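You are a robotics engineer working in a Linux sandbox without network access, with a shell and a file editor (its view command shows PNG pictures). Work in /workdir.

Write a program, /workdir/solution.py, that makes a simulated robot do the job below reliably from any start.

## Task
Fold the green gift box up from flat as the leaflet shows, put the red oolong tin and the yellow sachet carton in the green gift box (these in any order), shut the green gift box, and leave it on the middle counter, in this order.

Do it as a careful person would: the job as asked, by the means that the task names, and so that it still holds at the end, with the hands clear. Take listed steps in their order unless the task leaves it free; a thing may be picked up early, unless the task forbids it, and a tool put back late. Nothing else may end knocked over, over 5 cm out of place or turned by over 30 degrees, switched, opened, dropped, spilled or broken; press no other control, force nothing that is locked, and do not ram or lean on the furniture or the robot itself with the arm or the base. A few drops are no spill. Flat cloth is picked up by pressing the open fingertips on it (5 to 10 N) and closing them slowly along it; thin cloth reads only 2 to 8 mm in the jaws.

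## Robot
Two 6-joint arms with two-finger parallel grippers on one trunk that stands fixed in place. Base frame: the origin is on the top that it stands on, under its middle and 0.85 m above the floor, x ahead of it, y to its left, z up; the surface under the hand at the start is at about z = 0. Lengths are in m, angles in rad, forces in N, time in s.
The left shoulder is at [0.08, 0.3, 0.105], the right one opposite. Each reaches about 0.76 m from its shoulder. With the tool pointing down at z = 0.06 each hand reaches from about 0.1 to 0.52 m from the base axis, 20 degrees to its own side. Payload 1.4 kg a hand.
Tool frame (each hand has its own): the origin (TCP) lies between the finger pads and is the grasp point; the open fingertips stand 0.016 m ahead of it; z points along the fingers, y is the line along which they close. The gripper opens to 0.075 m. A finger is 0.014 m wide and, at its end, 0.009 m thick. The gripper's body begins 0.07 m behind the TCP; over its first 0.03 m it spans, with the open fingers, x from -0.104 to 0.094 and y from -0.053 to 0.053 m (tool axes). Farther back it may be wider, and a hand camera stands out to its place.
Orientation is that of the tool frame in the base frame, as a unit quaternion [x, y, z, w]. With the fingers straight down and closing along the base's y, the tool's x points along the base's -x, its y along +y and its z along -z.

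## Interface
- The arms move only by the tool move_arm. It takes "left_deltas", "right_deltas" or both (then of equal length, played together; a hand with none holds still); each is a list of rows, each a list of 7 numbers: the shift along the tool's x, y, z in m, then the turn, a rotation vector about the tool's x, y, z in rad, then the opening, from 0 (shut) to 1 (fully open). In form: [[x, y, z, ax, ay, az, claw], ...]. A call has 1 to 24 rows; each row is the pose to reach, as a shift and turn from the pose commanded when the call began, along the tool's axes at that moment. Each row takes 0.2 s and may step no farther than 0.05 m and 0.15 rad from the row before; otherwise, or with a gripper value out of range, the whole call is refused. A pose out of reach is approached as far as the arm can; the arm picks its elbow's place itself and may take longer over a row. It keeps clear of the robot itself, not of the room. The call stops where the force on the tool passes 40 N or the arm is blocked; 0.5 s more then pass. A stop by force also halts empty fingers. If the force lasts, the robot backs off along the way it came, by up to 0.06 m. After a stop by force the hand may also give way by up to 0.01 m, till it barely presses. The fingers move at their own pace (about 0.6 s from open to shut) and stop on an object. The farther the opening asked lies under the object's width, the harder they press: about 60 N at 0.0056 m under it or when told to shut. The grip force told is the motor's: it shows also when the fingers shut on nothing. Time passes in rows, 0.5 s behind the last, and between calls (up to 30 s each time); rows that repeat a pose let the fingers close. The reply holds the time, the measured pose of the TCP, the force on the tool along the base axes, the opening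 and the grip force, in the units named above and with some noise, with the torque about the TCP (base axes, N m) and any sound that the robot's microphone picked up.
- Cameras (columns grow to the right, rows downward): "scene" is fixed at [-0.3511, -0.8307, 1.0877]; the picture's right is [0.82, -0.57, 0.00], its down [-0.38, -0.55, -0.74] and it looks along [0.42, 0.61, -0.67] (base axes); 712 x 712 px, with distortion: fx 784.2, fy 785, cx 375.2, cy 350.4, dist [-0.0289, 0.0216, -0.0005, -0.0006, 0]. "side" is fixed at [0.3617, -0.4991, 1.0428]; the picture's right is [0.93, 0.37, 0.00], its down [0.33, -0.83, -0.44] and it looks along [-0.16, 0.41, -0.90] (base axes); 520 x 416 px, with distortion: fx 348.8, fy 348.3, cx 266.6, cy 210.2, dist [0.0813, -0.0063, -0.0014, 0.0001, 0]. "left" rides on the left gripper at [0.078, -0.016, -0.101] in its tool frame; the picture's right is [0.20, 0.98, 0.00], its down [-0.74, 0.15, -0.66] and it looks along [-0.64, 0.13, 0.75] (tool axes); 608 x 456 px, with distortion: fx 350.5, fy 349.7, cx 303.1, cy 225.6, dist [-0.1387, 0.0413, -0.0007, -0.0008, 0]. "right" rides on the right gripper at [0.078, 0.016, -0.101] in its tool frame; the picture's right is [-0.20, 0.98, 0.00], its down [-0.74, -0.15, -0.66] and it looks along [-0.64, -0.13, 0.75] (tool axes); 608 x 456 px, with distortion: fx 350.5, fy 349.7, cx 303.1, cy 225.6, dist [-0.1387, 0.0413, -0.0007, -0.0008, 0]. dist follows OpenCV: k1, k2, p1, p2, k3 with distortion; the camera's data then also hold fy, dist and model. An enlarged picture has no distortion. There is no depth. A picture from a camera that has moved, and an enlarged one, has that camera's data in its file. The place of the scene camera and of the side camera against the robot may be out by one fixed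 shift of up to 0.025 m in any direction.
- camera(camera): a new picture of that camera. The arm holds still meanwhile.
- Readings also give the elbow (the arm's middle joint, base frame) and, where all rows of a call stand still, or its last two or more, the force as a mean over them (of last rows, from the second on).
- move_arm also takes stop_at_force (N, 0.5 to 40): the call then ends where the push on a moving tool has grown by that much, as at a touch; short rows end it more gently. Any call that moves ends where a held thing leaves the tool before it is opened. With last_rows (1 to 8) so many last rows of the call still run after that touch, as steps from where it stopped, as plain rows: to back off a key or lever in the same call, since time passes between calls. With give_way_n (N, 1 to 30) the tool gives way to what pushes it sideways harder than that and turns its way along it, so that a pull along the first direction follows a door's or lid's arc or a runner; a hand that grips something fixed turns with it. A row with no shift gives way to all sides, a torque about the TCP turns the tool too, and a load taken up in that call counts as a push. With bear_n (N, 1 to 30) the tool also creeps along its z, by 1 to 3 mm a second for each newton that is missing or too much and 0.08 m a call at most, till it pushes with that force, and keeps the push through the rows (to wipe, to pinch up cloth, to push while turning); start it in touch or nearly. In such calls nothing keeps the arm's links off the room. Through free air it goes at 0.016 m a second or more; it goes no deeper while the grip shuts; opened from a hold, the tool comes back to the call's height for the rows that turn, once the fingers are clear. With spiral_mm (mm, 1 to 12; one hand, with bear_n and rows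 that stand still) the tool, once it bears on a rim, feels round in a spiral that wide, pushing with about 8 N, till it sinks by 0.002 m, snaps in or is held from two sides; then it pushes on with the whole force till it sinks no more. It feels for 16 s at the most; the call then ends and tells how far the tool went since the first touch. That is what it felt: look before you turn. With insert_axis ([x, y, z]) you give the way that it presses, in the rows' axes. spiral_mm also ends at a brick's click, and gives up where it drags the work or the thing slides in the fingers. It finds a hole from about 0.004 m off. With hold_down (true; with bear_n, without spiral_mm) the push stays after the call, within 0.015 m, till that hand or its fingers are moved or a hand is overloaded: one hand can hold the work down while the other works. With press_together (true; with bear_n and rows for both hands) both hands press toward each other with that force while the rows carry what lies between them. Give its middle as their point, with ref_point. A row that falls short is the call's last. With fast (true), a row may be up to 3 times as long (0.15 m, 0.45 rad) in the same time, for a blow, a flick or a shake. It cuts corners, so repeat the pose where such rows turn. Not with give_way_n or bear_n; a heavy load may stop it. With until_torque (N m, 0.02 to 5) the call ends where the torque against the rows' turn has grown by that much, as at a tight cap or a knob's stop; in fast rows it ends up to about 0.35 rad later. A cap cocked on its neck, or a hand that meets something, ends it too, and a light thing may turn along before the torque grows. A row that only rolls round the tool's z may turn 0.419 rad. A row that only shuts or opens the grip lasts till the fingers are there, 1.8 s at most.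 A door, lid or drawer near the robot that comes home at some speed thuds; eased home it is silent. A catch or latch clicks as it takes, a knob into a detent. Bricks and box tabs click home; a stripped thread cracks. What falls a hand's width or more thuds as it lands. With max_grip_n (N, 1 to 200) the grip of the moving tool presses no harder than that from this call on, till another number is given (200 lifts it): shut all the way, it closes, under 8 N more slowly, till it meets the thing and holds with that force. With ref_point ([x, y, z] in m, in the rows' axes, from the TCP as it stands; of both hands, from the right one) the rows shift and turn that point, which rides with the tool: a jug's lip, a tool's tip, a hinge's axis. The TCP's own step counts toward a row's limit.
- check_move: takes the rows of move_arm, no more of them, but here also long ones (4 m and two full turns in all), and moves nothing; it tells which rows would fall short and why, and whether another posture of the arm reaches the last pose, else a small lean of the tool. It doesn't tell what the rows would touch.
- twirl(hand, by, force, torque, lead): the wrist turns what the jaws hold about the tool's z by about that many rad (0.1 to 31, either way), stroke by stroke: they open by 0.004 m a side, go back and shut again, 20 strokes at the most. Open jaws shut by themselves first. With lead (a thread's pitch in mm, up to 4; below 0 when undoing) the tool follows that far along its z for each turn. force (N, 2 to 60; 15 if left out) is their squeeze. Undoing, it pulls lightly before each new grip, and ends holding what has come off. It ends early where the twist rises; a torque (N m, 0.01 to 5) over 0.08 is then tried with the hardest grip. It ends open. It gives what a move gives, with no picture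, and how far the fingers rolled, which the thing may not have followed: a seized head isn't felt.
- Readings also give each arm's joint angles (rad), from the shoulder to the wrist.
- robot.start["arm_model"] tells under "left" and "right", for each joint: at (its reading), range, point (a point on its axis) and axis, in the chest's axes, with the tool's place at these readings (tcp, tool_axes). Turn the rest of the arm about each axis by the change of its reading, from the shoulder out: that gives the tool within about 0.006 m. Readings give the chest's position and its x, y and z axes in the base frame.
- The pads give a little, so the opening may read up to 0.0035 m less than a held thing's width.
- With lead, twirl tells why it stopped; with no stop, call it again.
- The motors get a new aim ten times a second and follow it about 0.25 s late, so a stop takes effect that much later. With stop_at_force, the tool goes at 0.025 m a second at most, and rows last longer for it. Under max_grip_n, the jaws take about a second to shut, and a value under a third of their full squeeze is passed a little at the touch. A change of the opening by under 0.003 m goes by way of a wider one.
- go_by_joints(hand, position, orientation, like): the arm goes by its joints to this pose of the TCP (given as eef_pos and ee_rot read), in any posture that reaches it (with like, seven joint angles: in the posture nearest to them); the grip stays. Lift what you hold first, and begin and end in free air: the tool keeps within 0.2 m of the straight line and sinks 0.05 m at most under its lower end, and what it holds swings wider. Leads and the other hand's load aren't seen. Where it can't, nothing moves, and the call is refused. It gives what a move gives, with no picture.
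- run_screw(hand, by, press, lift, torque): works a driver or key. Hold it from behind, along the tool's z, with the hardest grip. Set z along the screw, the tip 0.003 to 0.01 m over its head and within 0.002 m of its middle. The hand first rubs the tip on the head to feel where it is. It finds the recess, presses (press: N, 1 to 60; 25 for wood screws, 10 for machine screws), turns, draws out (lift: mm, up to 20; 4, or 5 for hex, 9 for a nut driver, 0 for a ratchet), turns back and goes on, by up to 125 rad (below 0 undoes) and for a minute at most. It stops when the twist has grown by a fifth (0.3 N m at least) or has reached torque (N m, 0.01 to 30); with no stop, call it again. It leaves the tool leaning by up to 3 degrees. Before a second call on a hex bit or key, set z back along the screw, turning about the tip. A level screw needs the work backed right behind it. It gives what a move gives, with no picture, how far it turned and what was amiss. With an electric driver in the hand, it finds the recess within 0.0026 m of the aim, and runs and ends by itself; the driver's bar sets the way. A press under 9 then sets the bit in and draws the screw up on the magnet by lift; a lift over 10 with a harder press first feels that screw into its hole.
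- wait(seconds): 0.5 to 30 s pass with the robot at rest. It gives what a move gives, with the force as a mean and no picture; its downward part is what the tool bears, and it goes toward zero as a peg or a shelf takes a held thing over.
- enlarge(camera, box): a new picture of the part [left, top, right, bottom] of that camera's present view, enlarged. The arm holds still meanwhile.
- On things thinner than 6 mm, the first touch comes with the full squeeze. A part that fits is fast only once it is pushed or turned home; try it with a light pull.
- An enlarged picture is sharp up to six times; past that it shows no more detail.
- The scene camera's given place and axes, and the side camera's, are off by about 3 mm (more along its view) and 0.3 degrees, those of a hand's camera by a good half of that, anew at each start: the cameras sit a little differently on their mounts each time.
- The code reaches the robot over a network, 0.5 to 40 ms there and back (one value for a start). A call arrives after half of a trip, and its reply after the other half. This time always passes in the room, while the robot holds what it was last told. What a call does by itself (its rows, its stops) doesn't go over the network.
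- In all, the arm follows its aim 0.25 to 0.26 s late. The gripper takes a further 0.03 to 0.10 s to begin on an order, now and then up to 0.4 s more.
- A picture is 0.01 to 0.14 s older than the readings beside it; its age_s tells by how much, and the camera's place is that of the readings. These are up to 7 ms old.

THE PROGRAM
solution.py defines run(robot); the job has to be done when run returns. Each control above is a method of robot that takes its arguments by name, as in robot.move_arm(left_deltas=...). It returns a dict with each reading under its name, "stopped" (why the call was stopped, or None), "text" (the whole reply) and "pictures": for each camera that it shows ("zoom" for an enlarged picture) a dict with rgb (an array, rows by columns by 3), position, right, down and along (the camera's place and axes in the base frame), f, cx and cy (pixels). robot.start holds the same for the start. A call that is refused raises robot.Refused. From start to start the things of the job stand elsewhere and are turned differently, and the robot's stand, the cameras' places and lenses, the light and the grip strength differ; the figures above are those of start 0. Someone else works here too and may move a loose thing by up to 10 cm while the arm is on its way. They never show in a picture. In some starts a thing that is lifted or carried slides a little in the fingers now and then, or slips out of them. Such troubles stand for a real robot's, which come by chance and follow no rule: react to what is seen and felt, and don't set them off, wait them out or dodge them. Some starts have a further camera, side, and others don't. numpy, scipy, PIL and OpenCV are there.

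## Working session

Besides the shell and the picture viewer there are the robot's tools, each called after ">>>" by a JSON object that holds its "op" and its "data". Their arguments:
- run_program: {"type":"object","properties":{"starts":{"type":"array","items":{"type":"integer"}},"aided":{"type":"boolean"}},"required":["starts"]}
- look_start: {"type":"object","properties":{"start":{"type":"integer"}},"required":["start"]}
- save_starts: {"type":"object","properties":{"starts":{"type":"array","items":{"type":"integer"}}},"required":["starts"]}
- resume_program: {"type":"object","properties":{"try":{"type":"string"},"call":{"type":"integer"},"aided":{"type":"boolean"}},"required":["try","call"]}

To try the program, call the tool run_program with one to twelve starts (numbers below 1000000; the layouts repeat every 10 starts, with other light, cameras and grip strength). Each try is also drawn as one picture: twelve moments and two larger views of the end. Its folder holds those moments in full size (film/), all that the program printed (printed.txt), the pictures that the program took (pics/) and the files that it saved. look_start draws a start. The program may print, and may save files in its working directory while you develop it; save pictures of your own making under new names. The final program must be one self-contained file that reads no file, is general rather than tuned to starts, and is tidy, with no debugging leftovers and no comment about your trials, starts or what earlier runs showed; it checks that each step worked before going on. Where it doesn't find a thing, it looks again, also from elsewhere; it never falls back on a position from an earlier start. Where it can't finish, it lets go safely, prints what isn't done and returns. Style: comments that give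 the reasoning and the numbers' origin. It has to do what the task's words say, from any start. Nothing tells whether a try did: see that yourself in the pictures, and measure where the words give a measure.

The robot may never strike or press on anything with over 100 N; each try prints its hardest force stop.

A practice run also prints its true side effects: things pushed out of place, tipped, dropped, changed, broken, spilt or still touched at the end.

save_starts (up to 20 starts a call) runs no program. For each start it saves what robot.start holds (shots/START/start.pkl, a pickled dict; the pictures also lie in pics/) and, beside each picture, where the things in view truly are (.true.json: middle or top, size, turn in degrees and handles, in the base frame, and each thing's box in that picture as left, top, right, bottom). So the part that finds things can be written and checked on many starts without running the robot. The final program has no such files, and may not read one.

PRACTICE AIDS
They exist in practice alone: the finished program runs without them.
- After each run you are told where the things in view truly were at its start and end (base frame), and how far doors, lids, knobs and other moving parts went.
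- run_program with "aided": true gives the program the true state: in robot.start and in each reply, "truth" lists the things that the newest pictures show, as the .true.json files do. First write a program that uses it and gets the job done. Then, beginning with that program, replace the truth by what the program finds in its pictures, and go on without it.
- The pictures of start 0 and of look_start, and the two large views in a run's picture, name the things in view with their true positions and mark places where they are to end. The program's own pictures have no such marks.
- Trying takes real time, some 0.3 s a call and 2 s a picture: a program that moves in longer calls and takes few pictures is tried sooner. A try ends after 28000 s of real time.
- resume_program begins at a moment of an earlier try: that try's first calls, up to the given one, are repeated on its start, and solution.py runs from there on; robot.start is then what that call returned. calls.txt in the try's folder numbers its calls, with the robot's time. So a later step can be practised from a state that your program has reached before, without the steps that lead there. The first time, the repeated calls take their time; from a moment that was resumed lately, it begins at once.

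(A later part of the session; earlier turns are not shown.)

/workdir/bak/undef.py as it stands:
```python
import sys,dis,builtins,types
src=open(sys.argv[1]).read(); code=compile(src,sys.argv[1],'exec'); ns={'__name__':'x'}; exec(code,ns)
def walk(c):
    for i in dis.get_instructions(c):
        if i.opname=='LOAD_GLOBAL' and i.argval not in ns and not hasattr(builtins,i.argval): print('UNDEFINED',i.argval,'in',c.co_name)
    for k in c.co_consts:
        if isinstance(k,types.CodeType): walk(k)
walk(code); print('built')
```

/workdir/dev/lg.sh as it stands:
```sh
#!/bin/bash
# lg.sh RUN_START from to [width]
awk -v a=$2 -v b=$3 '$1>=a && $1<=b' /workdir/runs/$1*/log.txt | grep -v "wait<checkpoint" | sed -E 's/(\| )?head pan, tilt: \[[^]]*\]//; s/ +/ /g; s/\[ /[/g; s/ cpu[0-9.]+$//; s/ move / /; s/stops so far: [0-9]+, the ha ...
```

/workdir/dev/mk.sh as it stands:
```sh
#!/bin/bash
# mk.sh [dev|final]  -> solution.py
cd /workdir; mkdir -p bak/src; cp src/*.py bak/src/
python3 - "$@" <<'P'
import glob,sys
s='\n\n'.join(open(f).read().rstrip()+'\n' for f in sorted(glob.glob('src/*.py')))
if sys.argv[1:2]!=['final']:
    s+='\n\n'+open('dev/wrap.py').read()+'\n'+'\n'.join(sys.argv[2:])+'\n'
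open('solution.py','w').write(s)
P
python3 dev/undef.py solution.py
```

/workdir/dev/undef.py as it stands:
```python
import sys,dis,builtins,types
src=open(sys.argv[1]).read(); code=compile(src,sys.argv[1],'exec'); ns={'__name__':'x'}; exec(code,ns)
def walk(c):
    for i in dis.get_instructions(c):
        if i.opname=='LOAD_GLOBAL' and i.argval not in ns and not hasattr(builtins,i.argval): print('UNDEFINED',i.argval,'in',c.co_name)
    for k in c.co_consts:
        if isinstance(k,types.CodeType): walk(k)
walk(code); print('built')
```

>>> {"op": "resume_program", "data": {"try": "093_start159", "call": 334, "aided": true}}

```text
start 159: the program ran to its end; ended at 722 s after 55 calls; force stops 0; side effects: gift box front is still touched; picture: runs/094_start159/film.png
truly, at the start (base frame, m): green gift box middle [0.133, 0.069, 0.002], turned -102.0 degrees; red oolong tin middle [0.289, 0.321, 0.009], turned 114.0 degrees; green gift box inside top [0.137, 0.068, 0.003], turned -102.0 degrees; yellow sachet carton middle [0.372, -0.156, 0.009], turned 23.0 degrees; middle counter top [0.23, 0.02, 0.0], turned -90.0 degrees; gift box leaflet middle [0.504, 0.117, 0.133], turned -90.0 degrees; green gift box left lid wing middle [0.311, 0.128, 0.002], turned to 0.0 degrees (shut 90.0, open 0.0); green gift box left back ear middle [0.233, 0.153, 0.002], turned to 0.0 degrees (shut 90.0, open 0.0); green gift box left inner wall middle [0.17, 0.246, 0.002], turned to -0.0 degrees (shut 90.0, open 0.0); green gift box left wall top middle [0.163, 0.213, 0.002], turned to -0.0 degrees (shut 90.0, open 0.0); green gift box left outer wall middle [0.156, 0.18, 0.002], turned to -0.0 degrees (shut 90.0, open 0.0); green gift box right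 lid wing middle [0.273, -0.057, 0.002], turned to 0.0 degrees (shut 90.0, open 0.0); green gift box tuck flap middle [0.367, 0.02, 0.002], turned to -0.0 degrees (shut 90.0, open 0.0); green gift box lid middle [0.292, 0.035, 0.002], turned to -0.0 degrees (shut 90.0, open 0.0); green gift box back wall middle [0.213, 0.052, 0.002], turned to -0.0 degrees (shut 90.0, open 0.0); green gift box right back ear middle [0.191, -0.048, 0.002], turned to 0.0 degrees (shut 90.0, open 0.0)
truly, at the end (base frame, m): green gift box middle [0.244, -0.032, 0.002], turned -90.0 degrees; red oolong tin middle [0.255, 0.402, 0.009], turned -178.0 degrees; green gift box inside top [0.248, -0.032, 0.003], turned -90.0 degrees; yellow sachet carton middle [0.257, -0.397, 0.009], turned -1.0 degrees; middle counter top [0.23, 0.02, 0.0], turned -90.0 degrees; green gift box left wall top middle [0.244, 0.048, 0.063], turned to 84.6 degrees (shut 90.0, open 0.0); green gift box right front ear middle [0.187, -0.134, 0.03], turned to -9.4 degrees (shut 90.0, open 0.0); green gift box front wall middle [0.191, -0.032, 0.032], turned to 88.0 degrees (shut 90.0, open 0.0); green gift box left front ear middle [0.214, 0.048, 0.031], turned to 89.4 degrees (shut 90.0, open 0.0); green gift box left inner wall middle [0.244, 0.044, 0.034], turned to 94.7 degrees (shut 90.0, open 0.0); green gift box left outer wall middle [0.244, 0.051, 0.032], turned to 89.5 degrees (shut 90.0, open 0.0); green gift box left back ear middle [0.276, 0.048, 0.033], turned to 89.4 degrees (shut 90.0, open 0.0); green gift box right outer wall middle [0.244, -0.146, 0.002], turned to 0.6 degrees (shut 90.0, open 0.0); green gift box left lid wing middle [0.308, 0.062, 0.112], turned to 1.3 degrees (shut 90.0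, open 0.0); green gift box right wall top middle [0.243, -0.18, 0.002], turned to 0.8 degrees (shut 90.0, open 0.0); green gift box right back ear middle [0.303, -0.134, 0.03], turned to -12.3 degrees (shut 90.0, open 0.0)
truly, parts that move: green gift box left lid wing turns from 90 (shut) to 0 (open) degrees: 0 at the start, -0.5 to 5.7 on the way, 1.3 at the end; green gift box left back ear turns from 90 (shut) to 0 (open) degrees: 0 at the start, -29.4 to 143.2 on the way, 89.4 at the end; green gift box left inner wall turns from 90 (shut) to 0 (open) degrees: -0 at the start, -9.7 to 135.9 on the way, 94.7 at the end; green gift box left wall top turns from 90 (shut) to 0 (open) degrees: -0 at the start, -0 to 84.6 on the way, 84.6 at the end; green gift box left outer wall turns from 90 (shut) to 0 (open) degrees: -0 at the start, -1 to 90.5 on the way, 89.5 at the end; green gift box right lid wing turns from 90 (shut) to 0 (open) degrees: 0 at the start, 0 to 0.5 on the way, 0.2 at the end; green gift box tuck flap turns from 90 (shut) to 0 (open) degrees: -0 at the start, -0 to 91 on the way, 51.3 at the end; green gift box lid turns from 90 (shut) to 0 (open) degrees: -0 at the start, -0.8 to 11.4 on the way, -0.8 at the end
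resumed 093_start159 334 miss 0.0074
halt break_top -1
5 steps; last roll_side1@357 seat_tab1@380 break_t-1@389 missing 4 cpu 22 MB 211
```

```bash
cd /workdir; dev/lg.sh 094_start159 0 999 220
```

```text
 335 621.7 ====== press_ridge 1 cpu 4
 336 625.2 travel<approach<press_ridge l14 F[0 -2 3] w0.0 g46 
 338 625.2 U[scle] fit 0.89 box [247.5 -34.4 -0.3] err [2.5 -2.4 -0.3] F 88 B 88 tuck 46(51) feL 85 beL 85 oL 51 tL 50(30!) iL 51(72!) feR -10 beR -11 iR 4(0)
 339 626.9 approach<press_ridge l1 F[-2 -2 -1] w0.0 g46 
 340 631.3 press_ridge l19 F[-1 6 0] w0.0 g46 {feL90 beL90 oL90 tL37}
 341 632.8 press_ridge l5 F[2 3 22] w0.0 g46 {B82 tL79}
 342 638.3 wait wait<press_ridge 
 343 643.5 press_ridge l23 F[-1 -2 -5] w0.0 g46 {feL85 beL83 oL52 tL46 iL62}
 344 646.5 face<inspect<press_ridge l10 F[2 2 -3] w0.0 g46 
 346 646.5 U[scle] fit 0.91 box [248.2 -34. -0.2] err [3.2 -2. -0.2] F 87 B 83 tuck 50 feL 85 beL 85 oL 52 tL 66(46!) iL 41(62!) feR -10 beR -13 iR 6(0)
 347 649.3 ====== set_back_upright 1 cpu 7
 348 654.8 travel<approach<set_back_upright l19 F[-5 0 -4] w0.0 g46 
 350 654.8 U[scle] fit 0.92 box [247.6 -34.7 -0.3] err [2.6 -2.7 -0.3] F 88 B 83 tuck 50 feL 85 beL 85 oL 51 tL 66(46!) iL 41(62!) feR -10 beR -12 iR 4(0)
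 351 656.3 approach<set_back_upright l1 F[3 0 3] w0.0 g46 
 352 660.5 set_back_upright l18 F[6 -1 2] w0.0 g46 {box244,-32,0^3 F91 lid4 beL87}
 353 663.8 set_back_upright l14 F[0 -2 -4] w0.0 g46 {box245,-32,0 F88 B88 lid2}
 354 667.6 face<inspect<set_back_upright l11 F[2 -1 1] w0.0 g46 {beL85}
 356 667.6 U[scle] fit 0.94 box [247. -34.6 -0.2] err [2. -2.6 -0.2] F 88 B 88 tuck 50 feL 85 beL 85 oL 51 tL 66(46!) iL 41(62!) feR -10 beR -13 iR 5(0)
 357 669.4 ====== roll_side 1 cpu 11
 358 674.6 travel<approach<roll_side l18 F[1 2 3] w57.9 g0 
 360 674.6 U[scle] fit 0.92 box [247.1 -34.4 -0.2] err [2.1 -2.4 -0.2] F 88 B 88 lid 3 tuck 50 feL 85 beL 85 oL 51 tL 64(46!) iL 42(62!) feR -10 beR -11 iR 4(0)
 361 676.2 approach<roll_side l1 F[0 1 3] w57.9 g0 
 362 679.8 roll_side l15 F[0 4 -1] w45.7 g1 {feL89 beL89 oL88}
 363 682.0 roll_side l6 F[0 5 0] w32.0 g1 {tL56 iL91}
 364 683.9 roll_side l4 F[-1 5 0] w28.2 g0 {tL60 iL100}
 365 685.8 roll_side l7 F[-3 -6 6] w8.1 g60 {tL64 iL116}
 366 687.0 roll_side l3 F[-3 -1 21] w8.1 g60 
 367 688.9 roll_side l7 F[1 -1 10] w9.4 g6 {tL79 iL101}
 368 690.2 roll_side l4 F[0 2 -4] w24.3 g0 {tL73 iL106}
 369 692.0 roll_side l6 F[-1 0 -3] w56.2 g0 
 370 698.5 face<inspect<roll_side l24 F[1 0 -1] w56.2 g0 {B84}
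 371 699.6 face<inspect<roll_side l3 F[-1 1 -3] w56.2 g0 
 373 699.6 U[scle] fit 0.86 box [247.9 -34.9 -0.6] err [3.9 -1.9 -0.6] F 88 B 84 tuck 30(51!) feL 85(90) beL 85(90) oL 92 tL 83(73!) iL 96(106!) feR -10 beR -11 iR 5(0)
 374 704.7 face<inspect<roll_side l11 F[1 -2 3] w56.2 g0 
 376 704.7 U[sclele] fit 0.89 box [247.6 -35.3 -0.6] err [3.6 -2.3 -0.6] F 88 B 84 tuck 30(51!) feL 85(90) beL 85(90) oL 92 tL 83(73!) iL 96(106!) feR -9 beR -11 iR 5(0)
 377 707.9 face<inspect<roll_side l6 F[2 -2 4] w56.2 g0 
 379 707.9 U[sclelele] fit 0.87 box [247.5 -35.6 -0.6] err [3.5 -2.6 -0.6] F 88 B 84 tuck 30(51!) feL 85(90) beL 85(90) oL 91 tL 83(73!) iL 96(106!) feR -9 beR -12 iR 6(0)
 380 709.7 ====== seat_tab 1 cpu 19
 381 713.3 travel<approach<press_wall<seat_tab l12 F[1 1 2] w0.2 g46 
 383 713.3 U[scle] fit 0.87 box [247.3 -36.2 -0.7] err [3.3 -3.2 -0.7] F 88 B 84 tuck 30(51!) feL 89 beL 89 oL 91 tL 83(73!) iL 96(106!) feR -9 beR -12 iR 5(0)
 384 714.9 approach<press_wall<seat_tab l1 F[-1 3 -4] w0.2 g46 
 385 718.6 press_wall<seat_tab l16 F[5 -2 11] w0.2 g46 heard: click {tL84 iL95}
 386 720.4 withdraw<seat_tab l6 F[2 0 -4] w0.2 g47 
 388 720.4 U[scle] fit 0.85 box [247.2 -34.2 -0.3] err [3.2 -2.2 -0.3] F 88 B 84 tuck 30(51!) feL 89 beL 89 oL 91 tL 83 iL 96 feR -9 beR -12 iR 5(0)
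 389 722.1 ====== break_top -1 cpu 22
 389 722.1 END ['the box is not folded up', 'the tin is not in the box', 'the carton is not in the box', 'the lid is not shut']
```

```bash
cd /workdir; cp -r src bak/src_095; dev/mk.sh dev "MAX_TROUBLES=6; MAX_TIME=1700; NOSIDE=True"
```

```text
built
```

>>> {"op": "run_program", "data": {"starts": [160,161,162,163,164,165,166,167,168,169,179,174], "aided": true}}

```text
start 160: the program ran to its end; ended at 1139 s after 590 calls; force stops 0; side effects: none; picture: runs/095_start160/film.png
truly, at the start (base frame, m): green gift box middle [0.097, 0.134, 0.002], turned -96.0 degrees; red oolong tin middle [0.303, 0.415, 0.009], turned 27.0 degrees; green gift box inside top [0.101, 0.134, 0.003], turned -96.0 degrees; yellow sachet carton middle [0.279, -0.076, 0.009], turned -88.0 degrees; middle counter top [0.23, 0.12, 0.0], turned -90.0 degrees; gift box leaflet middle [0.501, 0.184, 0.133], turned -90.0 degrees; green gift box left lid wing middle [0.268, 0.211, 0.002], turned to 0.0 degrees (shut 90.0, open 0.0); green gift box tuck flap middle [0.335, 0.11, 0.002], turned to -0.0 degrees (shut 90.0, open 0.0); green gift box left back ear middle [0.187, 0.228, 0.002], turned to 0.0 degrees (shut 90.0, open 0.0); green gift box lid middle [0.258, 0.118, 0.002], turned to -0.0 degrees (shut 90.0, open 0.0); green gift box back wall middle [0.179, 0.126, 0.002], turned to -0.0 degrees (shut 90.0, open 0.0); green gift box left inner wall middle [0.115, 0.314, 0.002], turned to -0.0 degrees (shut 90.0, open 0.0); green gift box left wall top middle [0.112, 0.281, 0.002], turned to -0.0 degrees (shut 90.0, open 0.0); green gift box left outer wall middle [0.108, 0.247, 0.002], turned to -0.0 degrees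 (shut 90.0, open 0.0); green gift box right lid wing middle [0.249, 0.024, 0.002], turned to 0.0 degrees (shut 90.0, open 0.0); white cutlery holder middle [0.444, -0.588, 0.317], turned -88.0 degrees
truly, at the end (base frame, m): green gift box middle [0.255, -0.025, 0.002], turned -108.0 degrees; red oolong tin middle [0.263, -0.028, 0.029], turned -108.0 degrees; green gift box inside top [0.259, -0.026, 0.003], turned -108.0 degrees; yellow sachet carton middle [0.269, -0.02, 0.012], turned -107.0 degrees; middle counter top [0.23, 0.12, 0.0], turned -90.0 degrees; gift box leaflet middle [0.501, 0.184, 0.133], turned -90.0 degrees; green gift box right back ear middle [0.257, -0.11, 0.03], turned to 89.5 degrees (shut 90.0, open 0.0); green gift box right wall top middle [0.23, -0.101, 0.062], turned to 92.0 degrees (shut 90.0, open 0.0); green gift box right outer wall middle [0.229, -0.104, 0.032], turned to 89.6 degrees (shut 90.0, open 0.0); green gift box right inner wall middle [0.232, -0.097, 0.033], turned to 87.3 degrees (shut 90.0, open 0.0); green gift box left wall top middle [0.28, 0.052, 0.063], turned to 86.6 degrees (shut 90.0, open 0.0); green gift box right lid wing middle [0.235, -0.089, 0.038], turned to 101.3 degrees (shut 90.0, open 0.0); green gift box left front ear middle [0.252, 0.061, 0.031], turned to 89.4 degrees (shut 90.0, open 0.0); green gift box left outer wall middle [0.281, 0.055, 0.032], turned to 89.6 degrees (shut 90.0, open 0.0); green gift box left inner wall middle [0.279, 0.048, 0.033], turned to 92.7 degrees (shut 90.0, open 0.0); green gift box left back ear middle [0.307, 0.043, 0.03], turned to 89.5 degrees (shut 90.0, open 0.0)
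truly, parts that move: green gift box left lid wing turns from 90 (shut) to 0 (open) degrees: 0 at the start, -1 to 172 on the way, 101.8 at the end; green gift box tuck flap turns from 90 (shut) to 0 (open) degrees: -0 at the start, -0 to 114.6 on the way, 88.2 at the end; green gift box left back ear turns from 90 (shut) to 0 (open) degrees: 0 at the start, -25.6 to 142.4 on the way, 89.5 at the end; green gift box lid turns from 90 (shut) to 0 (open) degrees: -0 at the start, -1.9 to 91.4 on the way, 91.4 at the end; green gift box back wall turns from 90 (shut) to 0 (open) degrees: -0 at the start, -0 to 147.2 on the way, 91.3 at the end; green gift box left inner wall turns from 90 (shut) to 0 (open) degrees: -0 at the start, -7 to 109.6 on the way, 92.7 at the end; green gift box left wall top turns from 90 (shut) to 0 (open) degrees: -0 at the start, -0 to 98.6 on the way, 86.6 at the end; green gift box left outer wall turns from 90 (shut) to 0 (open) degrees: -0 at the start, -1 to 90.4 on the way, 89.6 at the end
Starting afresh after break_top: the box is not as it was
28 steps; last fold_w-1@530 shut_lid@556 None@588 missing 0 cpu 173 MB 225

start 161: the program ran to its end; ended at 1094 s after 572 calls; force stops 0; side effects: none; picture: runs/095_start161/film.png
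truly, at the start (base frame, m): green gift box middle [0.147, 0.045, 0.002], turned -122.0 degrees; red oolong tin middle [0.187, 0.395, 0.009], turned -172.0 degrees; green gift box inside top [0.15, 0.043, 0.003], turned -122.0 degrees; yellow sachet carton middle [0.318, -0.242, 0.009], turned 147.0 degrees; middle counter top [0.23, 0.02, 0.0], turned -90.0 degrees; green gift box tuck flap middle [0.349, -0.082, 0.002], turned to -0.0 degrees (shut 90.0, open 0.0); green gift box right lid wing middle [0.234, -0.121, 0.002], turned to 0.0 degrees (shut 90.0, open 0.0); green gift box left inner wall middle [0.243, 0.198, 0.002], turned to -0.0 degrees (shut 90.0, open 0.0); green gift box lid middle [0.285, -0.042, 0.002], turned to -0.0 degrees (shut 90.0, open 0.0); green gift box left wall top middle [0.226, 0.17, 0.002], turned to -0.0 degrees (shut 90.0, open 0.0); green gift box left front ear middle [0.133, 0.175, 0.002], turned to -0.0 degrees (shut 90.0, open 0.0); green gift box left outer wall middle [0.208, 0.141, 0.002], turned to -0.0 degrees (shut 90.0, open 0.0); green gift box right back ear middle [0.161, -0.085, 0.002], turned to 0.0 degrees (shut 90.0, open 0.0); green gift box left lid wing middle [0.335, 0.038, 0.002], turned to 0.0 degrees (shut 90.0, open 0.0); green gift box back wall middle [0.217, 0.001, 0.002], turned to -0.0 degrees (shut 90.0, open 0.0); green gift box left back ear middle [0.27, 0.089, 0.002], turned to 0.0 degrees (shut 90.0, open 0.0)
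truly, at the end (base frame, m): green gift box middle [0.249, -0.02, 0.002], turned -108.0 degrees; red oolong tin middle [0.254, -0.029, 0.029], turned 73.0 degrees; green gift box inside top [0.253, -0.021, 0.003], turned -108.0 degrees; yellow sachet carton middle [0.262, -0.017, 0.012], turned -107.0 degrees; middle counter top [0.23, 0.02, 0.0], turned -90.0 degrees; green gift box right back ear middle [0.25, -0.105, 0.03], turned to 89.5 degrees (shut 90.0, open 0.0); green gift box right wall top middle [0.224, -0.096, 0.063], turned to 90.8 degrees (shut 90.0, open 0.0); green gift box left wall top middle [0.274, 0.056, 0.063], turned to 84.1 degrees (shut 90.0, open 0.0); green gift box right outer wall middle [0.223, -0.099, 0.032], turned to 89.5 degrees (shut 90.0, open 0.0); green gift box left outer wall middle [0.276, 0.06, 0.032], turned to 89.6 degrees (shut 90.0, open 0.0); green gift box right inner wall middle [0.225, -0.092, 0.033], turned to 88.5 degrees (shut 90.0, open 0.0); green gift box right lid wing middle [0.229, -0.084, 0.038], turned to 101.6 degrees (shut 90.0, open 0.0); green gift box left inner wall middle [0.273, 0.053, 0.034], turned to 95.2 degrees (shut 90.0, open 0.0); green gift box left back ear middle [0.301, 0.047, 0.03], turned to 89.5 degrees (shut 90.0, open 0.0); gift box leaflet middle [0.502, 0.108, 0.133], turned -90.0 degrees; green gift box left lid wing middle [0.272, 0.044, 0.038], turned to 101.0 degrees (shut 90.0, open 0.0)
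truly, parts that move: green gift box tuck flap turns from 90 (shut) to 0 (open) degrees: -0 at the start, -0 to 115.5 on the way, 88.2 at the end; green gift box right lid wing turns from 90 (shut) to 0 (open) degrees: 0 at the start, -1.4 to 172.1 on the way, 101.6 at the end; green gift box left inner wall turns from 90 (shut) to 0 (open) degrees: -0 at the start, -7.5 to 110 on the way, 95.2 at the end; green gift box lid turns from 90 (shut) to 0 (open) degrees: -0 at the start, -2.6 to 91.4 on the way, 91.4 at the end; green gift box left wall top turns from 90 (shut) to 0 (open) degrees: -0 at the start, -0 to 99.6 on the way, 84.1 at the end; green gift box left front ear turns from 90 (shut) to 0 (open) degrees: -0 at the start, -13.5 to 138 on the way, 89.4 at the end; green gift box left outer wall turns from 90 (shut) to 0 (open) degrees: -0 at the start, -0.3 to 90.4 on the way, 89.6 at the end; green gift box right back ear turns from 90 (shut) to 0 (open) degrees: 0 at the start, -36.4 to 138.4 on the way, 89.5 at the end
Starting afresh after break_top: the box is not as it was
27 steps; last fold_w-1@514 shut_lid@545 None@571 missing 0 cpu 171 MB 223

start 162: the program ran to its end; ended at 1100 s after 587 calls; force stops 0; side effects: none; picture: runs/095_start162/film.png
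truly, at the start (base frame, m): green gift box middle [0.115, 0.104, 0.002], turned -89.0 degrees; red oolong tin middle [0.262, 0.338, 0.009], turned 163.0 degrees; green gift box inside top [0.119, 0.104, 0.003], turned -89.0 degrees; yellow sachet carton middle [0.218, -0.121, 0.009], turned -13.0 degrees; middle counter top [0.23, 0.02, 0.0], turned -90.0 degrees; green gift box left lid wing middle [0.276, 0.201, 0.002], turned to 0.0 degrees (shut 90.0, open 0.0); gift box leaflet middle [0.498, 0.1, 0.133], turned -90.0 degrees; green gift box tuck flap middle [0.354, 0.108, 0.002], turned to -0.0 degrees (shut 90.0, open 0.0); green gift box left back ear middle [0.194, 0.208, 0.002], turned to 0.0 degrees (shut 90.0, open 0.0); green gift box lid middle [0.278, 0.107, 0.002], turned to -0.0 degrees (shut 90.0, open 0.0); green gift box back wall middle [0.198, 0.105, 0.002], turned to -0.0 degrees (shut 90.0, open 0.0); green gift box left inner wall middle [0.112, 0.284, 0.002], turned to -0.0 degrees (shut 90.0, open 0.0); green gift box left wall top middle [0.113, 0.251, 0.002], turned to -0.0 degrees (shut 90.0, open 0.0); green gift box left outer wall middle [0.113, 0.218, 0.002], turned to -0.0 degrees (shut 90.0, open 0.0); green gift box right lid wing middle [0.28, 0.013, 0.002], turned to 0.0 degrees (shut 90.0, open 0.0); green gift box right inner wall middle [0.119, -0.077, 0.002], turned to -0.0 degrees (shut 90.0, open 0.0)
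truly, at the end (base frame, m): green gift box middle [0.253, -0.022, 0.002], turned -109.0 degrees; red oolong tin middle [0.261, -0.028, 0.029], turned 75.0 degrees; green gift box inside top [0.257, -0.023, 0.003], turned -109.0 degrees; yellow sachet carton middle [0.262, -0.022, 0.012], turned 70.0 degrees; middle counter top [0.23, 0.02, 0.0], turned -90.0 degrees; green gift box right back ear middle [0.253, -0.107, 0.03], turned to 89.5 degrees (shut 90.0, open 0.0); green gift box right wall top middle [0.226, -0.097, 0.063], turned to 84.5 degrees (shut 90.0, open 0.0); green gift box left wall top middle [0.28, 0.054, 0.063], turned to 84.5 degrees (shut 90.0, open 0.0); green gift box left front ear middle [0.252, 0.064, 0.031], turned to 89.4 degrees (shut 90.0, open 0.0); green gift box right outer wall middle [0.225, -0.1, 0.032], turned to 89.6 degrees (shut 90.0, open 0.0); green gift box left outer wall middle [0.281, 0.057, 0.032], turned to 89.6 degrees (shut 90.0, open 0.0); green gift box right inner wall middle [0.228, -0.094, 0.034], turned to 94.8 degrees (shut 90.0, open 0.0); green gift box right lid wing middle [0.232, -0.085, 0.038], turned to 102.0 degrees (shut 90.0, open 0.0); green gift box left inner wall middle [0.279, 0.051, 0.034], turned to 94.8 degrees (shut 90.0, open 0.0); gift box leaflet middle [0.498, 0.1, 0.133], turned -90.0 degrees; green gift box left back ear middle [0.306, 0.045, 0.03], turned to 89.5 degrees (shut 90.0, open 0.0)
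truly, parts that move: green gift box left lid wing turns from 90 (shut) to 0 (open) degrees: 0 at the start, -0.2 to 172 on the way, 100.7 at the end; green gift box tuck flap turns from 90 (shut) to 0 (open) degrees: -0 at the start, -0 to 115.5 on the way, 88.2 at the end; green gift box left back ear turns from 90 (shut) to 0 (open) degrees: 0 at the start, -33.2 to 141.2 on the way, 89.5 at the end; green gift box lid turns from 90 (shut) to 0 (open) degrees: -0 at the start, -2.6 to 91.4 on the way, 91.4 at the end; green gift box back wall turns from 90 (shut) to 0 (open) degrees: -0 at the start, -0.1 to 149.7 on the way, 91.3 at the end; green gift box left inner wall turns from 90 (shut) to 0 (open) degrees: -0 at the start, -8.9 to 111.4 on the way, 94.8 at the end; green gift box left wall top turns from 90 (shut) to 0 (open) degrees: -0 at the start, -0 to 99.2 on the way, 84.5 at the end; green gift box left outer wall turns from 90 (shut) to 0 (open) degrees: -0 at the start, -0.6 to 90.3 on the way, 89.6 at the end
27 steps; last fold_w-1@534 shut_lid@554 None@586 missing 0 cpu 171 MB 224

start 163: the program ran to its end; ended at 1116 s after 589 calls; force stops 0; side effects: none; picture: runs/095_start163/film.png
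truly, at the start (base frame, m): green gift box middle [0.133, 0.041, 0.002], turned -84.0 degrees; red oolong tin middle [0.328, 0.323, 0.009], turned -174.0 degrees; green gift box inside top [0.137, 0.041, 0.003], turned -84.0 degrees; yellow sachet carton middle [0.315, -0.208, 0.009], turned -25.0 degrees; middle counter top [0.23, 0.02, 0.0], turned -90.0 degrees; gift box leaflet middle [0.498, 0.119, 0.133], turned -90.0 degrees; green gift box left lid wing middle [0.284, 0.152, 0.002], turned to 0.0 degrees (shut 90.0, open 0.0); green gift box tuck flap middle [0.371, 0.067, 0.002], turned to -0.0 degrees (shut 90.0, open 0.0); green gift box left back ear middle [0.202, 0.152, 0.002], turned to 0.0 degrees (shut 90.0, open 0.0); green gift box lid middle [0.294, 0.059, 0.002], turned to -0.0 degrees (shut 90.0, open 0.0); green gift box right lid wing middle [0.305, -0.035, 0.002], turned to 0.0 degrees (shut 90.0, open 0.0); green gift box right inner wall middle [0.153, -0.139, 0.002], turned to -0.0 degrees (shut 90.0, open 0.0); green gift box left inner wall middle [0.113, 0.221, 0.002], turned to -0.0 degrees (shut 90.0, open 0.0); green gift box right back ear middle [0.224, -0.052, 0.002], turned to 0.0 degrees (shut 90.0, open 0.0); green gift box left wall top middle [0.117, 0.188, 0.002], turned to -0.0 degrees (shut 90.0, open 0.0); green gift box back wall middle [0.215, 0.05, 0.002], turned to -0.0 degrees (shut 90.0, open 0.0)
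truly, at the end (base frame, m): green gift box middle [0.242, -0.022, 0.002], turned -108.0 degrees; red oolong tin middle [0.252, -0.028, 0.029], turned 74.0 degrees; green gift box inside top [0.246, -0.023, 0.003], turned -108.0 degrees; yellow sachet carton middle [0.257, -0.021, 0.012], turned 70.0 degrees; middle counter top [0.23, 0.02, 0.0], turned -90.0 degrees; green gift box right back ear middle [0.244, -0.107, 0.03], turned to 89.5 degrees (shut 90.0, open 0.0); green gift box right wall top middle [0.217, -0.098, 0.062], turned to 91.3 degrees (shut 90.0, open 0.0); green gift box right outer wall middle [0.216, -0.102, 0.032], turned to 89.5 degrees (shut 90.0, open 0.0); green gift box right inner wall middle [0.218, -0.095, 0.033], turned to 88.1 degrees (shut 90.0, open 0.0); green gift box left wall top middle [0.268, 0.054, 0.063], turned to 87.0 degrees (shut 90.0, open 0.0); green gift box left front ear middle [0.24, 0.063, 0.031], turned to 89.4 degrees (shut 90.0, open 0.0); green gift box right lid wing middle [0.222, -0.087, 0.038], turned to 101.4 degrees (shut 90.0, open 0.0); green gift box left outer wall middle [0.269, 0.057, 0.032], turned to 89.5 degrees (shut 90.0, open 0.0); gift box leaflet middle [0.498, 0.119, 0.133], turned -90.0 degrees; green gift box left inner wall middle [0.266, 0.05, 0.033], turned to 92.4 degrees (shut 90.0, open 0.0); green gift box left back ear middle [0.294, 0.045, 0.03], turned to 89.5 degrees (shut 90.0, open 0.0)
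truly, parts that move: green gift box left lid wing turns from 90 (shut) to 0 (open) degrees: 0 at the start, -0.7 to 172 on the way, 100.8 at the end; green gift box tuck flap turns from 90 (shut) to 0 (open) degrees: -0 at the start, -0 to 115.5 on the way, 88.2 at the end; green gift box left back ear turns from 90 (shut) to 0 (open) degrees: 0 at the start, -27.8 to 142.7 on the way, 89.5 at the end; green gift box lid turns from 90 (shut) to 0 (open) degrees: -0 at the start, -2.1 to 91.4 on the way, 91.4 at the end; green gift box right lid wing turns from 90 (shut) to 0 (open) degrees: 0 at the start, -1.4 to 172 on the way, 101.4 at the end; green gift box right inner wall turns from 90 (shut) to 0 (open) degrees: -0 at the start, -9.3 to 109 on the way, 88.1 at the end; green gift box left inner wall turns from 90 (shut) to 0 (open) degrees: -0 at the start, -7 to 110.2 on the way, 92.4 at the end; green gift box right back ear turns from 90 (shut) to 0 (open) degrees: 0 at the start, -27.8 to 143.4 on the way, 89.5 at the end
27 steps; last fold_w-1@530 shut_lid@560 None@588 missing 0 cpu 165 MB 226

start 164: the program ran to its end; ended at 1264 s after 665 calls; force stops 0; side effects: none; picture: runs/095_start164/film.png
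truly, at the start (base frame, m): green gift box middle [0.108, 0.108, 0.002], turned -92.0 degrees; red oolong tin middle [0.233, 0.341, 0.009], turned 123.0 degrees; green gift box inside top [0.112, 0.108, 0.003], turned -92.0 degrees; yellow sachet carton middle [0.248, -0.098, 0.009], turned -125.0 degrees; middle counter top [0.23, 0.02, 0.0], turned -90.0 degrees; gift box leaflet middle [0.502, 0.128, 0.133], turned -90.0 degrees; green gift box left lid wing middle [0.273, 0.197, 0.002], turned to 0.0 degrees (shut 90.0, open 0.0); green gift box tuck flap middle [0.347, 0.101, 0.002], turned to -0.0 degrees (shut 90.0, open 0.0); green gift box left back ear middle [0.191, 0.208, 0.002], turned to 0.0 degrees (shut 90.0, open 0.0); green gift box lid middle [0.27, 0.103, 0.002], turned to -0.0 degrees (shut 90.0, open 0.0); green gift box back wall middle [0.19, 0.105, 0.002], turned to -0.0 degrees (shut 90.0, open 0.0); green gift box left inner wall middle [0.113, 0.289, 0.002], turned to -0.0 degrees (shut 90.0, open 0.0); green gift box left wall top middle [0.112, 0.256, 0.002], turned to -0.0 degrees (shut 90.0, open 0.0); green gift box left outer wall middle [0.111, 0.222, 0.002], turned to -0.0 degrees (shut 90.0, open 0.0); green gift box right lid wing middle [0.267, 0.009, 0.002], turned to 0.0 degrees (shut 90.0, open 0.0); green gift box right back ear middle [0.185, 0.003, 0.002], turned to 0.0 degrees (shut 90.0, open 0.0)
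truly, at the end (base frame, m): green gift box middle [0.246, -0.036, 0.002], turned -90.0 degrees; red oolong tin middle [0.233, 0.341, 0.009], turned 123.0 degrees; green gift box inside top [0.25, -0.037, 0.003], turned -90.0 degrees; yellow sachet carton middle [0.259, -0.404, 0.009], turned -179.0 degrees; middle counter top [0.23, 0.02, 0.0], turned -90.0 degrees; green gift box right inner wall middle [0.245, -0.217, 0.003], turned to 0.2 degrees (shut 90.0, open 0.0); green gift box right lid wing middle [0.317, -0.131, 0.111], turned to 0.6 degrees (shut 90.0, open 0.0); green gift box right wall top middle [0.245, -0.184, 0.002], turned to 0.4 degrees (shut 90.0, open 0.0); green gift box right back ear middle [0.303, -0.139, 0.03], turned to -0.7 degrees (shut 90.0, open 0.0); green gift box right outer wall middle [0.245, -0.151, 0.002], turned to 0.8 degrees (shut 90.0, open 0.0); green gift box left wall top middle [0.246, 0.085, 0.053], turned to 35.8 degrees (shut 90.0, open 0.0); green gift box right front ear middle [0.189, -0.139, 0.03], turned to -0.6 degrees (shut 90.0, open 0.0); green gift box left lid wing middle [0.317, 0.058, 0.111], turned to 1.4 degrees (shut 90.0, open 0.0); green gift box left inner wall middle [0.246, 0.057, 0.066], turned to 73.2 degrees (shut 90.0, open 0.0); gift box leaflet middle [0.502, 0.128, 0.133], turned -90.0 degrees; green gift box left outer wall middle [0.246, 0.066, 0.026], turned to 51.3 degrees (shut 90.0, open 0.0)
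truly, parts that move: green gift box left lid wing turns from 90 (shut) to 0 (open) degrees: 0 at the start, 0 to 6.2 on the way, 1.4 at the end; green gift box tuck flap turns from 90 (shut) to 0 (open) degrees: -0 at the start, -0 to 89.7 on the way, 48.8 at the end; green gift box left back ear turns from 90 (shut) to 0 (open) degrees: 0 at the start, -2 to 144.6 on the way, 84 at the end; green gift box lid turns from 90 (shut) to 0 (open) degrees: -0 at the start, -0.2 to 11.3 on the way, 1.2 at the end; green gift box back wall turns from 90 (shut) to 0 (open) degrees: -0 at the start, -0.1 to 136.3 on the way, 78.8 at the end; green gift box left inner wall turns from 90 (shut) to 0 (open) degrees: -0 at the start, -7.3 to 122.6 on the way, 73.2 at the end; green gift box left wall top turns from 90 (shut) to 0 (open) degrees: -0 at the start, -0 to 71.7 on the way, 35.8 at the end; green gift box left outer wall turns from 90 (shut) to 0 (open) degrees: -0 at the start, -0.9 to 90.5 on the way, 51.3 at the end
Starting afresh after fold_back: the box is not as it was
Giving up: there is no way on from the step set_back_upright
41 steps; last press_ridge1@627 roll_side1@639 set_B_upright1@658 missing 4 cpu 190 MB 226

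start 165: the program ran to its end; ended at 1236 s after 645 calls; force stops 0; side effects: none; picture: runs/095_start165/film.png
truly, at the start (base frame, m): green gift box middle [0.139, 0.029, 0.002], turned -93.0 degrees; red oolong tin middle [0.27, 0.369, 0.009], turned 16.0 degrees; green gift box inside top [0.143, 0.029, 0.003], turned -93.0 degrees; yellow sachet carton middle [0.25, -0.222, 0.009], turned -67.0 degrees; middle counter top [0.23, 0.02, 0.0], turned -90.0 degrees; gift box leaflet middle [0.502, 0.092, 0.133], turned -90.0 degrees; green gift box left lid wing middle [0.307, 0.114, 0.002], turned to 0.0 degrees (shut 90.0, open 0.0); green gift box left back ear middle [0.225, 0.127, 0.002], turned to 0.0 degrees (shut 90.0, open 0.0); green gift box right lid wing middle [0.296, -0.074, 0.002], turned to 0.0 degrees (shut 90.0, open 0.0); green gift box left inner wall middle [0.149, 0.21, 0.002], turned to -0.0 degrees (shut 90.0, open 0.0); green gift box left wall top middle [0.147, 0.177, 0.002], turned to -0.0 degrees (shut 90.0, open 0.0); green gift box tuck flap middle [0.377, 0.016, 0.002], turned to -0.0 degrees (shut 90.0, open 0.0); green gift box right back ear middle [0.213, -0.078, 0.002], turned to 0.0 degrees (shut 90.0, open 0.0); green gift box lid middle [0.301, 0.02, 0.002], turned to -0.0 degrees (shut 90.0, open 0.0); green gift box left outer wall middle [0.145, 0.143, 0.002], turned to -0.0 degrees (shut 90.0, open 0.0); green gift box right inner wall middle [0.128, -0.151, 0.002], turned to -0.0 degrees (shut 90.0, open 0.0)
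truly, at the end (base frame, m): green gift box middle [0.241, -0.019, 0.002], turned -108.0 degrees; red oolong tin middle [0.253, -0.023, 0.029], turned -108.0 degrees; green gift box inside top [0.245, -0.021, 0.003], turned -108.0 degrees; yellow sachet carton middle [0.253, -0.014, 0.012], turned 73.0 degrees; middle counter top [0.23, 0.02, 0.0], turned -90.0 degrees; green gift box right wall top middle [0.2, -0.143, 0.044], turned to 52.7 degrees (shut 90.0, open 0.0); green gift box right inner wall middle [0.209, -0.117, 0.06], turned to 63.3 degrees (shut 90.0, open 0.0); green gift box right back ear middle [0.243, -0.106, 0.03], turned to 86.5 degrees (shut 90.0, open 0.0); green gift box right outer wall middle [0.208, -0.121, 0.021], turned to 40.0 degrees (shut 90.0, open 0.0); green gift box left wall top middle [0.266, 0.057, 0.063], turned to 83.5 degrees (shut 90.0, open 0.0); green gift box left front ear middle [0.235, 0.067, 0.033], turned to 89.4 degrees (shut 90.0, open 0.0); green gift box left outer wall middle [0.267, 0.06, 0.032], turned to 89.6 degrees (shut 90.0, open 0.0); green gift box left inner wall middle [0.265, 0.053, 0.034], turned to 95.7 degrees (shut 90.0, open 0.0); green gift box right lid wing middle [0.221, -0.084, 0.038], turned to 101.4 degrees (shut 90.0, open 0.0); green gift box left back ear middle [0.293, 0.048, 0.03], turned to 89.5 degrees (shut 90.0, open 0.0); green gift box left lid wing middle [0.264, 0.044, 0.038], turned to 101.5 degrees (shut 90.0, open 0.0)
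truly, parts that move: green gift box left lid wing turns from 90 (shut) to 0 (open) degrees: 0 at the start, -0.9 to 172 on the way, 101.5 at the end; green gift box left back ear turns from 90 (shut) to 0 (open) degrees: 0 at the start, -27.9 to 143.2 on the way, 89.5 at the end; green gift box right lid wing turns from 90 (shut) to 0 (open) degrees: 0 at the start, -1 to 172 on the way, 101.4 at the end; green gift box left inner wall turns from 90 (shut) to 0 (open) degrees: -0 at the start, -7.1 to 111.5 on the way, 95.7 at the end; green gift box left wall top turns from 90 (shut) to 0 (open) degrees: -0 at the start, -0 to 98.4 on the way, 83.5 at the end; green gift box tuck flap turns from 90 (shut) to 0 (open) degrees: -0 at the start, -0 to 114.4 on the way, 88 at the end; green gift box right back ear turns from 90 (shut) to 0 (open) degrees: 0 at the start, -27.9 to 137.2 on the way, 86.5 at the end; green gift box lid turns from 90 (shut) to 0 (open) degrees: -0 at the start, -2 to 91.4 on the way, 91.4 at the end
Starting afresh after break_top: the box is not as it was
Starting afresh after shut_lid: the box is not as it was
33 steps; last ! shut_lid@619 None@643 missing 1 cpu 191 MB 223

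start 166: the program ran to its end; ended at 1155 s after 601 calls; force stops 0; side effects: none; picture: runs/095_start166/film.png
truly, at the start (base frame, m): green gift box middle [0.122, 0.132, 0.002], turned -77.0 degrees; red oolong tin middle [0.328, 0.458, 0.009], turned 105.0 degrees; green gift box inside top [0.126, 0.133, 0.003], turned -77.0 degrees; yellow sachet carton middle [0.387, -0.088, 0.009], turned 106.0 degrees; middle counter top [0.23, 0.12, 0.0], turned -90.0 degrees; green gift box left inner wall middle [0.082, 0.309, 0.002], turned to -0.0 degrees (shut 90.0, open 0.0); green gift box left lid wing middle [0.259, 0.26, 0.002], turned to 0.0 degrees (shut 90.0, open 0.0); green gift box left wall top middle [0.089, 0.277, 0.002], turned to -0.0 degrees (shut 90.0, open 0.0); green gift box left back ear middle [0.178, 0.25, 0.002], turned to 0.0 degrees (shut 90.0, open 0.0); green gift box left outer wall middle [0.097, 0.244, 0.002], turned to -0.0 degrees (shut 90.0, open 0.0); white cutlery holder middle [0.444, -0.588, 0.317], turned -88.0 degrees; green gift box right inner wall middle [0.162, -0.044, 0.002], turned to -0.0 degrees (shut 90.0, open 0.0); green gift box left front ear middle [0.021, 0.215, 0.002], turned to -0.0 degrees (shut 90.0, open 0.0); folded tissue middle [0.117, -0.522, 0.001]; green gift box lid middle [0.28, 0.168, 0.002], turned to -0.0 degrees (shut 90.0, open 0.0); green gift box tuck flap middle [0.355, 0.185, 0.002], turned to -0.0 degrees (shut 90.0, open 0.0)
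truly, at the end (base frame, m): green gift box middle [0.255, -0.022, 0.002], turned -108.0 degrees; red oolong tin middle [0.263, -0.031, 0.029], turned 72.0 degrees; green gift box inside top [0.258, -0.023, 0.003], turned -108.0 degrees; yellow sachet carton middle [0.264, -0.022, 0.012], turned -110.0 degrees; middle counter top [0.23, 0.12, 0.0], turned -90.0 degrees; gift box leaflet middle [0.497, 0.217, 0.133], turned -92.0 degrees; green gift box right back ear middle [0.257, -0.107, 0.03], turned to 89.5 degrees (shut 90.0, open 0.0); green gift box right wall top middle [0.23, -0.098, 0.063], turned to 89.5 degrees (shut 90.0, open 0.0); green gift box left wall top middle [0.28, 0.054, 0.063], turned to 84.5 degrees (shut 90.0, open 0.0); green gift box right outer wall middle [0.229, -0.102, 0.032], turned to 89.5 degrees (shut 90.0, open 0.0); green gift box left front ear middle [0.252, 0.063, 0.031], turned to 89.4 degrees (shut 90.0, open 0.0); green gift box left outer wall middle [0.281, 0.057, 0.032], turned to 89.6 degrees (shut 90.0, open 0.0); green gift box right inner wall middle [0.231, -0.095, 0.033], turned to 89.8 degrees (shut 90.0, open 0.0); green gift box right lid wing middle [0.235, -0.087, 0.038], turned to 101.2 degrees (shut 90.0, open 0.0); green gift box left inner wall middle [0.278, 0.05, 0.034], turned to 94.8 degrees (shut 90.0, open 0.0); green gift box left back ear middle [0.306, 0.045, 0.03], turned to 89.5 degrees (shut 90.0, open 0.0)
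truly, parts that move: green gift box left inner wall turns from 90 (shut) to 0 (open) degrees: -0 at the start, -7 to 111.5 on the way, 94.8 at the end; green gift box left lid wing turns from 90 (shut) to 0 (open) degrees: 0 at the start, -1.2 to 172 on the way, 100.9 at the end; green gift box left wall top turns from 90 (shut) to 0 (open) degrees: -0 at the start, -0 to 99.3 on the way, 84.5 at the end; green gift box left back ear turns from 90 (shut) to 0 (open) degrees: 0 at the start, -25.9 to 143.9 on the way, 89.5 at the end; green gift box left outer wall turns from 90 (shut) to 0 (open) degrees: -0 at the start, -0 to 90.4 on the way, 89.6 at the end; green gift box right inner wall turns from 90 (shut) to 0 (open) degrees: -0 at the start, -10.9 to 110.6 on the way, 89.8 at the end; green gift box left front ear turns from 90 (shut) to 0 (open) degrees: -0 at the start, -11.8 to 135.6 on the way, 89.4 at the end; green gift box lid turns from 90 (shut) to 0 (open) degrees: -0 at the start, -1.5 to 91.4 on the way, 91.4 at the end
28 steps; last fold_w-1@546 shut_lid@574 None@600 missing 0 cpu 178 MB 226

start 167: the program ran to its end; ended at 1090 s after 586 calls; force stops 0; side effects: none; picture: runs/095_start167/film.png
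truly, at the start (base frame, m): green gift box middle [0.096, 0.127, 0.002], turned -88.0 degrees; red oolong tin middle [0.297, 0.433, 0.009], turned -178.0 degrees; green gift box inside top [0.1, 0.127, 0.003], turned -88.0 degrees; yellow sachet carton middle [0.194, -0.14, 0.009], turned -164.0 degrees; middle counter top [0.23, 0.12, 0.0], turned -90.0 degrees; green gift box left inner wall middle [0.089, 0.308, 0.002], turned to -0.0 degrees (shut 90.0, open 0.0); green gift box left wall top middle [0.09, 0.275, 0.002], turned to -0.0 degrees (shut 90.0, open 0.0); green gift box left back ear middle [0.172, 0.233, 0.002], turned to 0.0 degrees (shut 90.0, open 0.0); green gift box left lid wing middle [0.255, 0.228, 0.002], turned to 0.0 degrees (shut 90.0, open 0.0); green gift box left outer wall middle [0.091, 0.241, 0.002], turned to -0.0 degrees (shut 90.0, open 0.0); white cutlery holder middle [0.444, -0.588, 0.317], turned -88.0 degrees; green gift box left front ear middle [0.011, 0.226, 0.002], turned to -0.0 degrees (shut 90.0, open 0.0); folded tissue middle [0.117, -0.522, 0.001]; green gift box right lid wing middle [0.263, 0.04, 0.002], turned to 0.0 degrees (shut 90.0, open 0.0); green gift box right inner wall middle [0.104, -0.054, 0.002], turned to -0.0 degrees (shut 90.0, open 0.0); green gift box right back ear middle [0.181, 0.028, 0.002], turned to 0.0 degrees (shut 90.0, open 0.0)
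truly, at the end (base frame, m): green gift box middle [0.249, -0.019, 0.002], turned -108.0 degrees; red oolong tin middle [0.254, -0.024, 0.029], turned 72.0 degrees; green gift box inside top [0.253, -0.02, 0.003], turned -108.0 degrees; middle counter top [0.23, 0.12, 0.0], turned -90.0 degrees; gift box leaflet middle [0.496, 0.193, 0.133], turned -89.0 degrees; green gift box right back ear middle [0.252, -0.104, 0.03], turned to 89.5 degrees (shut 90.0, open 0.0); green gift box right wall top middle [0.225, -0.096, 0.063], turned to 84.7 degrees (shut 90.0, open 0.0); green gift box left wall top middle [0.274, 0.057, 0.063], turned to 83.8 degrees (shut 90.0, open 0.0); green gift box left front ear middle [0.245, 0.066, 0.031], turned to 89.4 degrees (shut 90.0, open 0.0); green gift box left outer wall middle [0.275, 0.06, 0.032], turned to 89.6 degrees (shut 90.0, open 0.0); green gift box right outer wall middle [0.224, -0.099, 0.032], turned to 89.6 degrees (shut 90.0, open 0.0); green gift box right inner wall middle [0.226, -0.092, 0.034], turned to 94.6 degrees (shut 90.0, open 0.0); green gift box left inner wall middle [0.272, 0.054, 0.034], turned to 95.5 degrees (shut 90.0, open 0.0); green gift box right lid wing middle [0.23, -0.084, 0.038], turned to 101.2 degrees (shut 90.0, open 0.0); green gift box left back ear middle [0.3, 0.049, 0.03], turned to 89.5 degrees (shut 90.0, open 0.0); green gift box left lid wing middle [0.271, 0.045, 0.038], turned to 101.6 degrees (shut 90.0, open 0.0)
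truly, parts that move: green gift box left inner wall turns from 90 (shut) to 0 (open) degrees: -0 at the start, -7.3 to 110.5 on the way, 95.5 at the end; green gift box left wall top turns from 90 (shut) to 0 (open) degrees: -0 at the start, -0 to 99.2 on the way, 83.8 at the end; green gift box left back ear turns from 90 (shut) to 0 (open) degrees: 0 at the start, -37.5 to 141.9 on the way, 89.5 at the end; green gift box left lid wing turns from 90 (shut) to 0 (open) degrees: 0 at the start, -0.5 to 172 on the way, 101.6 at the end; green gift box left outer wall turns from 90 (shut) to 0 (open) degrees: -0 at the start, -0 to 89.9 on the way, 89.6 at the end; green gift box left front ear turns from 90 (shut) to 0 (open) degrees: -0 at the start, -12.8 to 135.8 on the way, 89.4 at the end; green gift box right lid wing turns from 90 (shut) to 0 (open) degrees: 0 at the start, -1.5 to 172 on the way, 101.2 at the end; green gift box right inner wall turns from 90 (shut) to 0 (open) degrees: -0 at the start, -11 to 109.9 on the way, 94.6 at the end
27 steps; last fold_w-1@541 shut_lid@559 None@585 missing 0 cpu 163 MB 224

start 168: the program ran to its end; ended at 1098 s after 562 calls; force stops 0; side effects: none; picture: runs/095_start168/film.png
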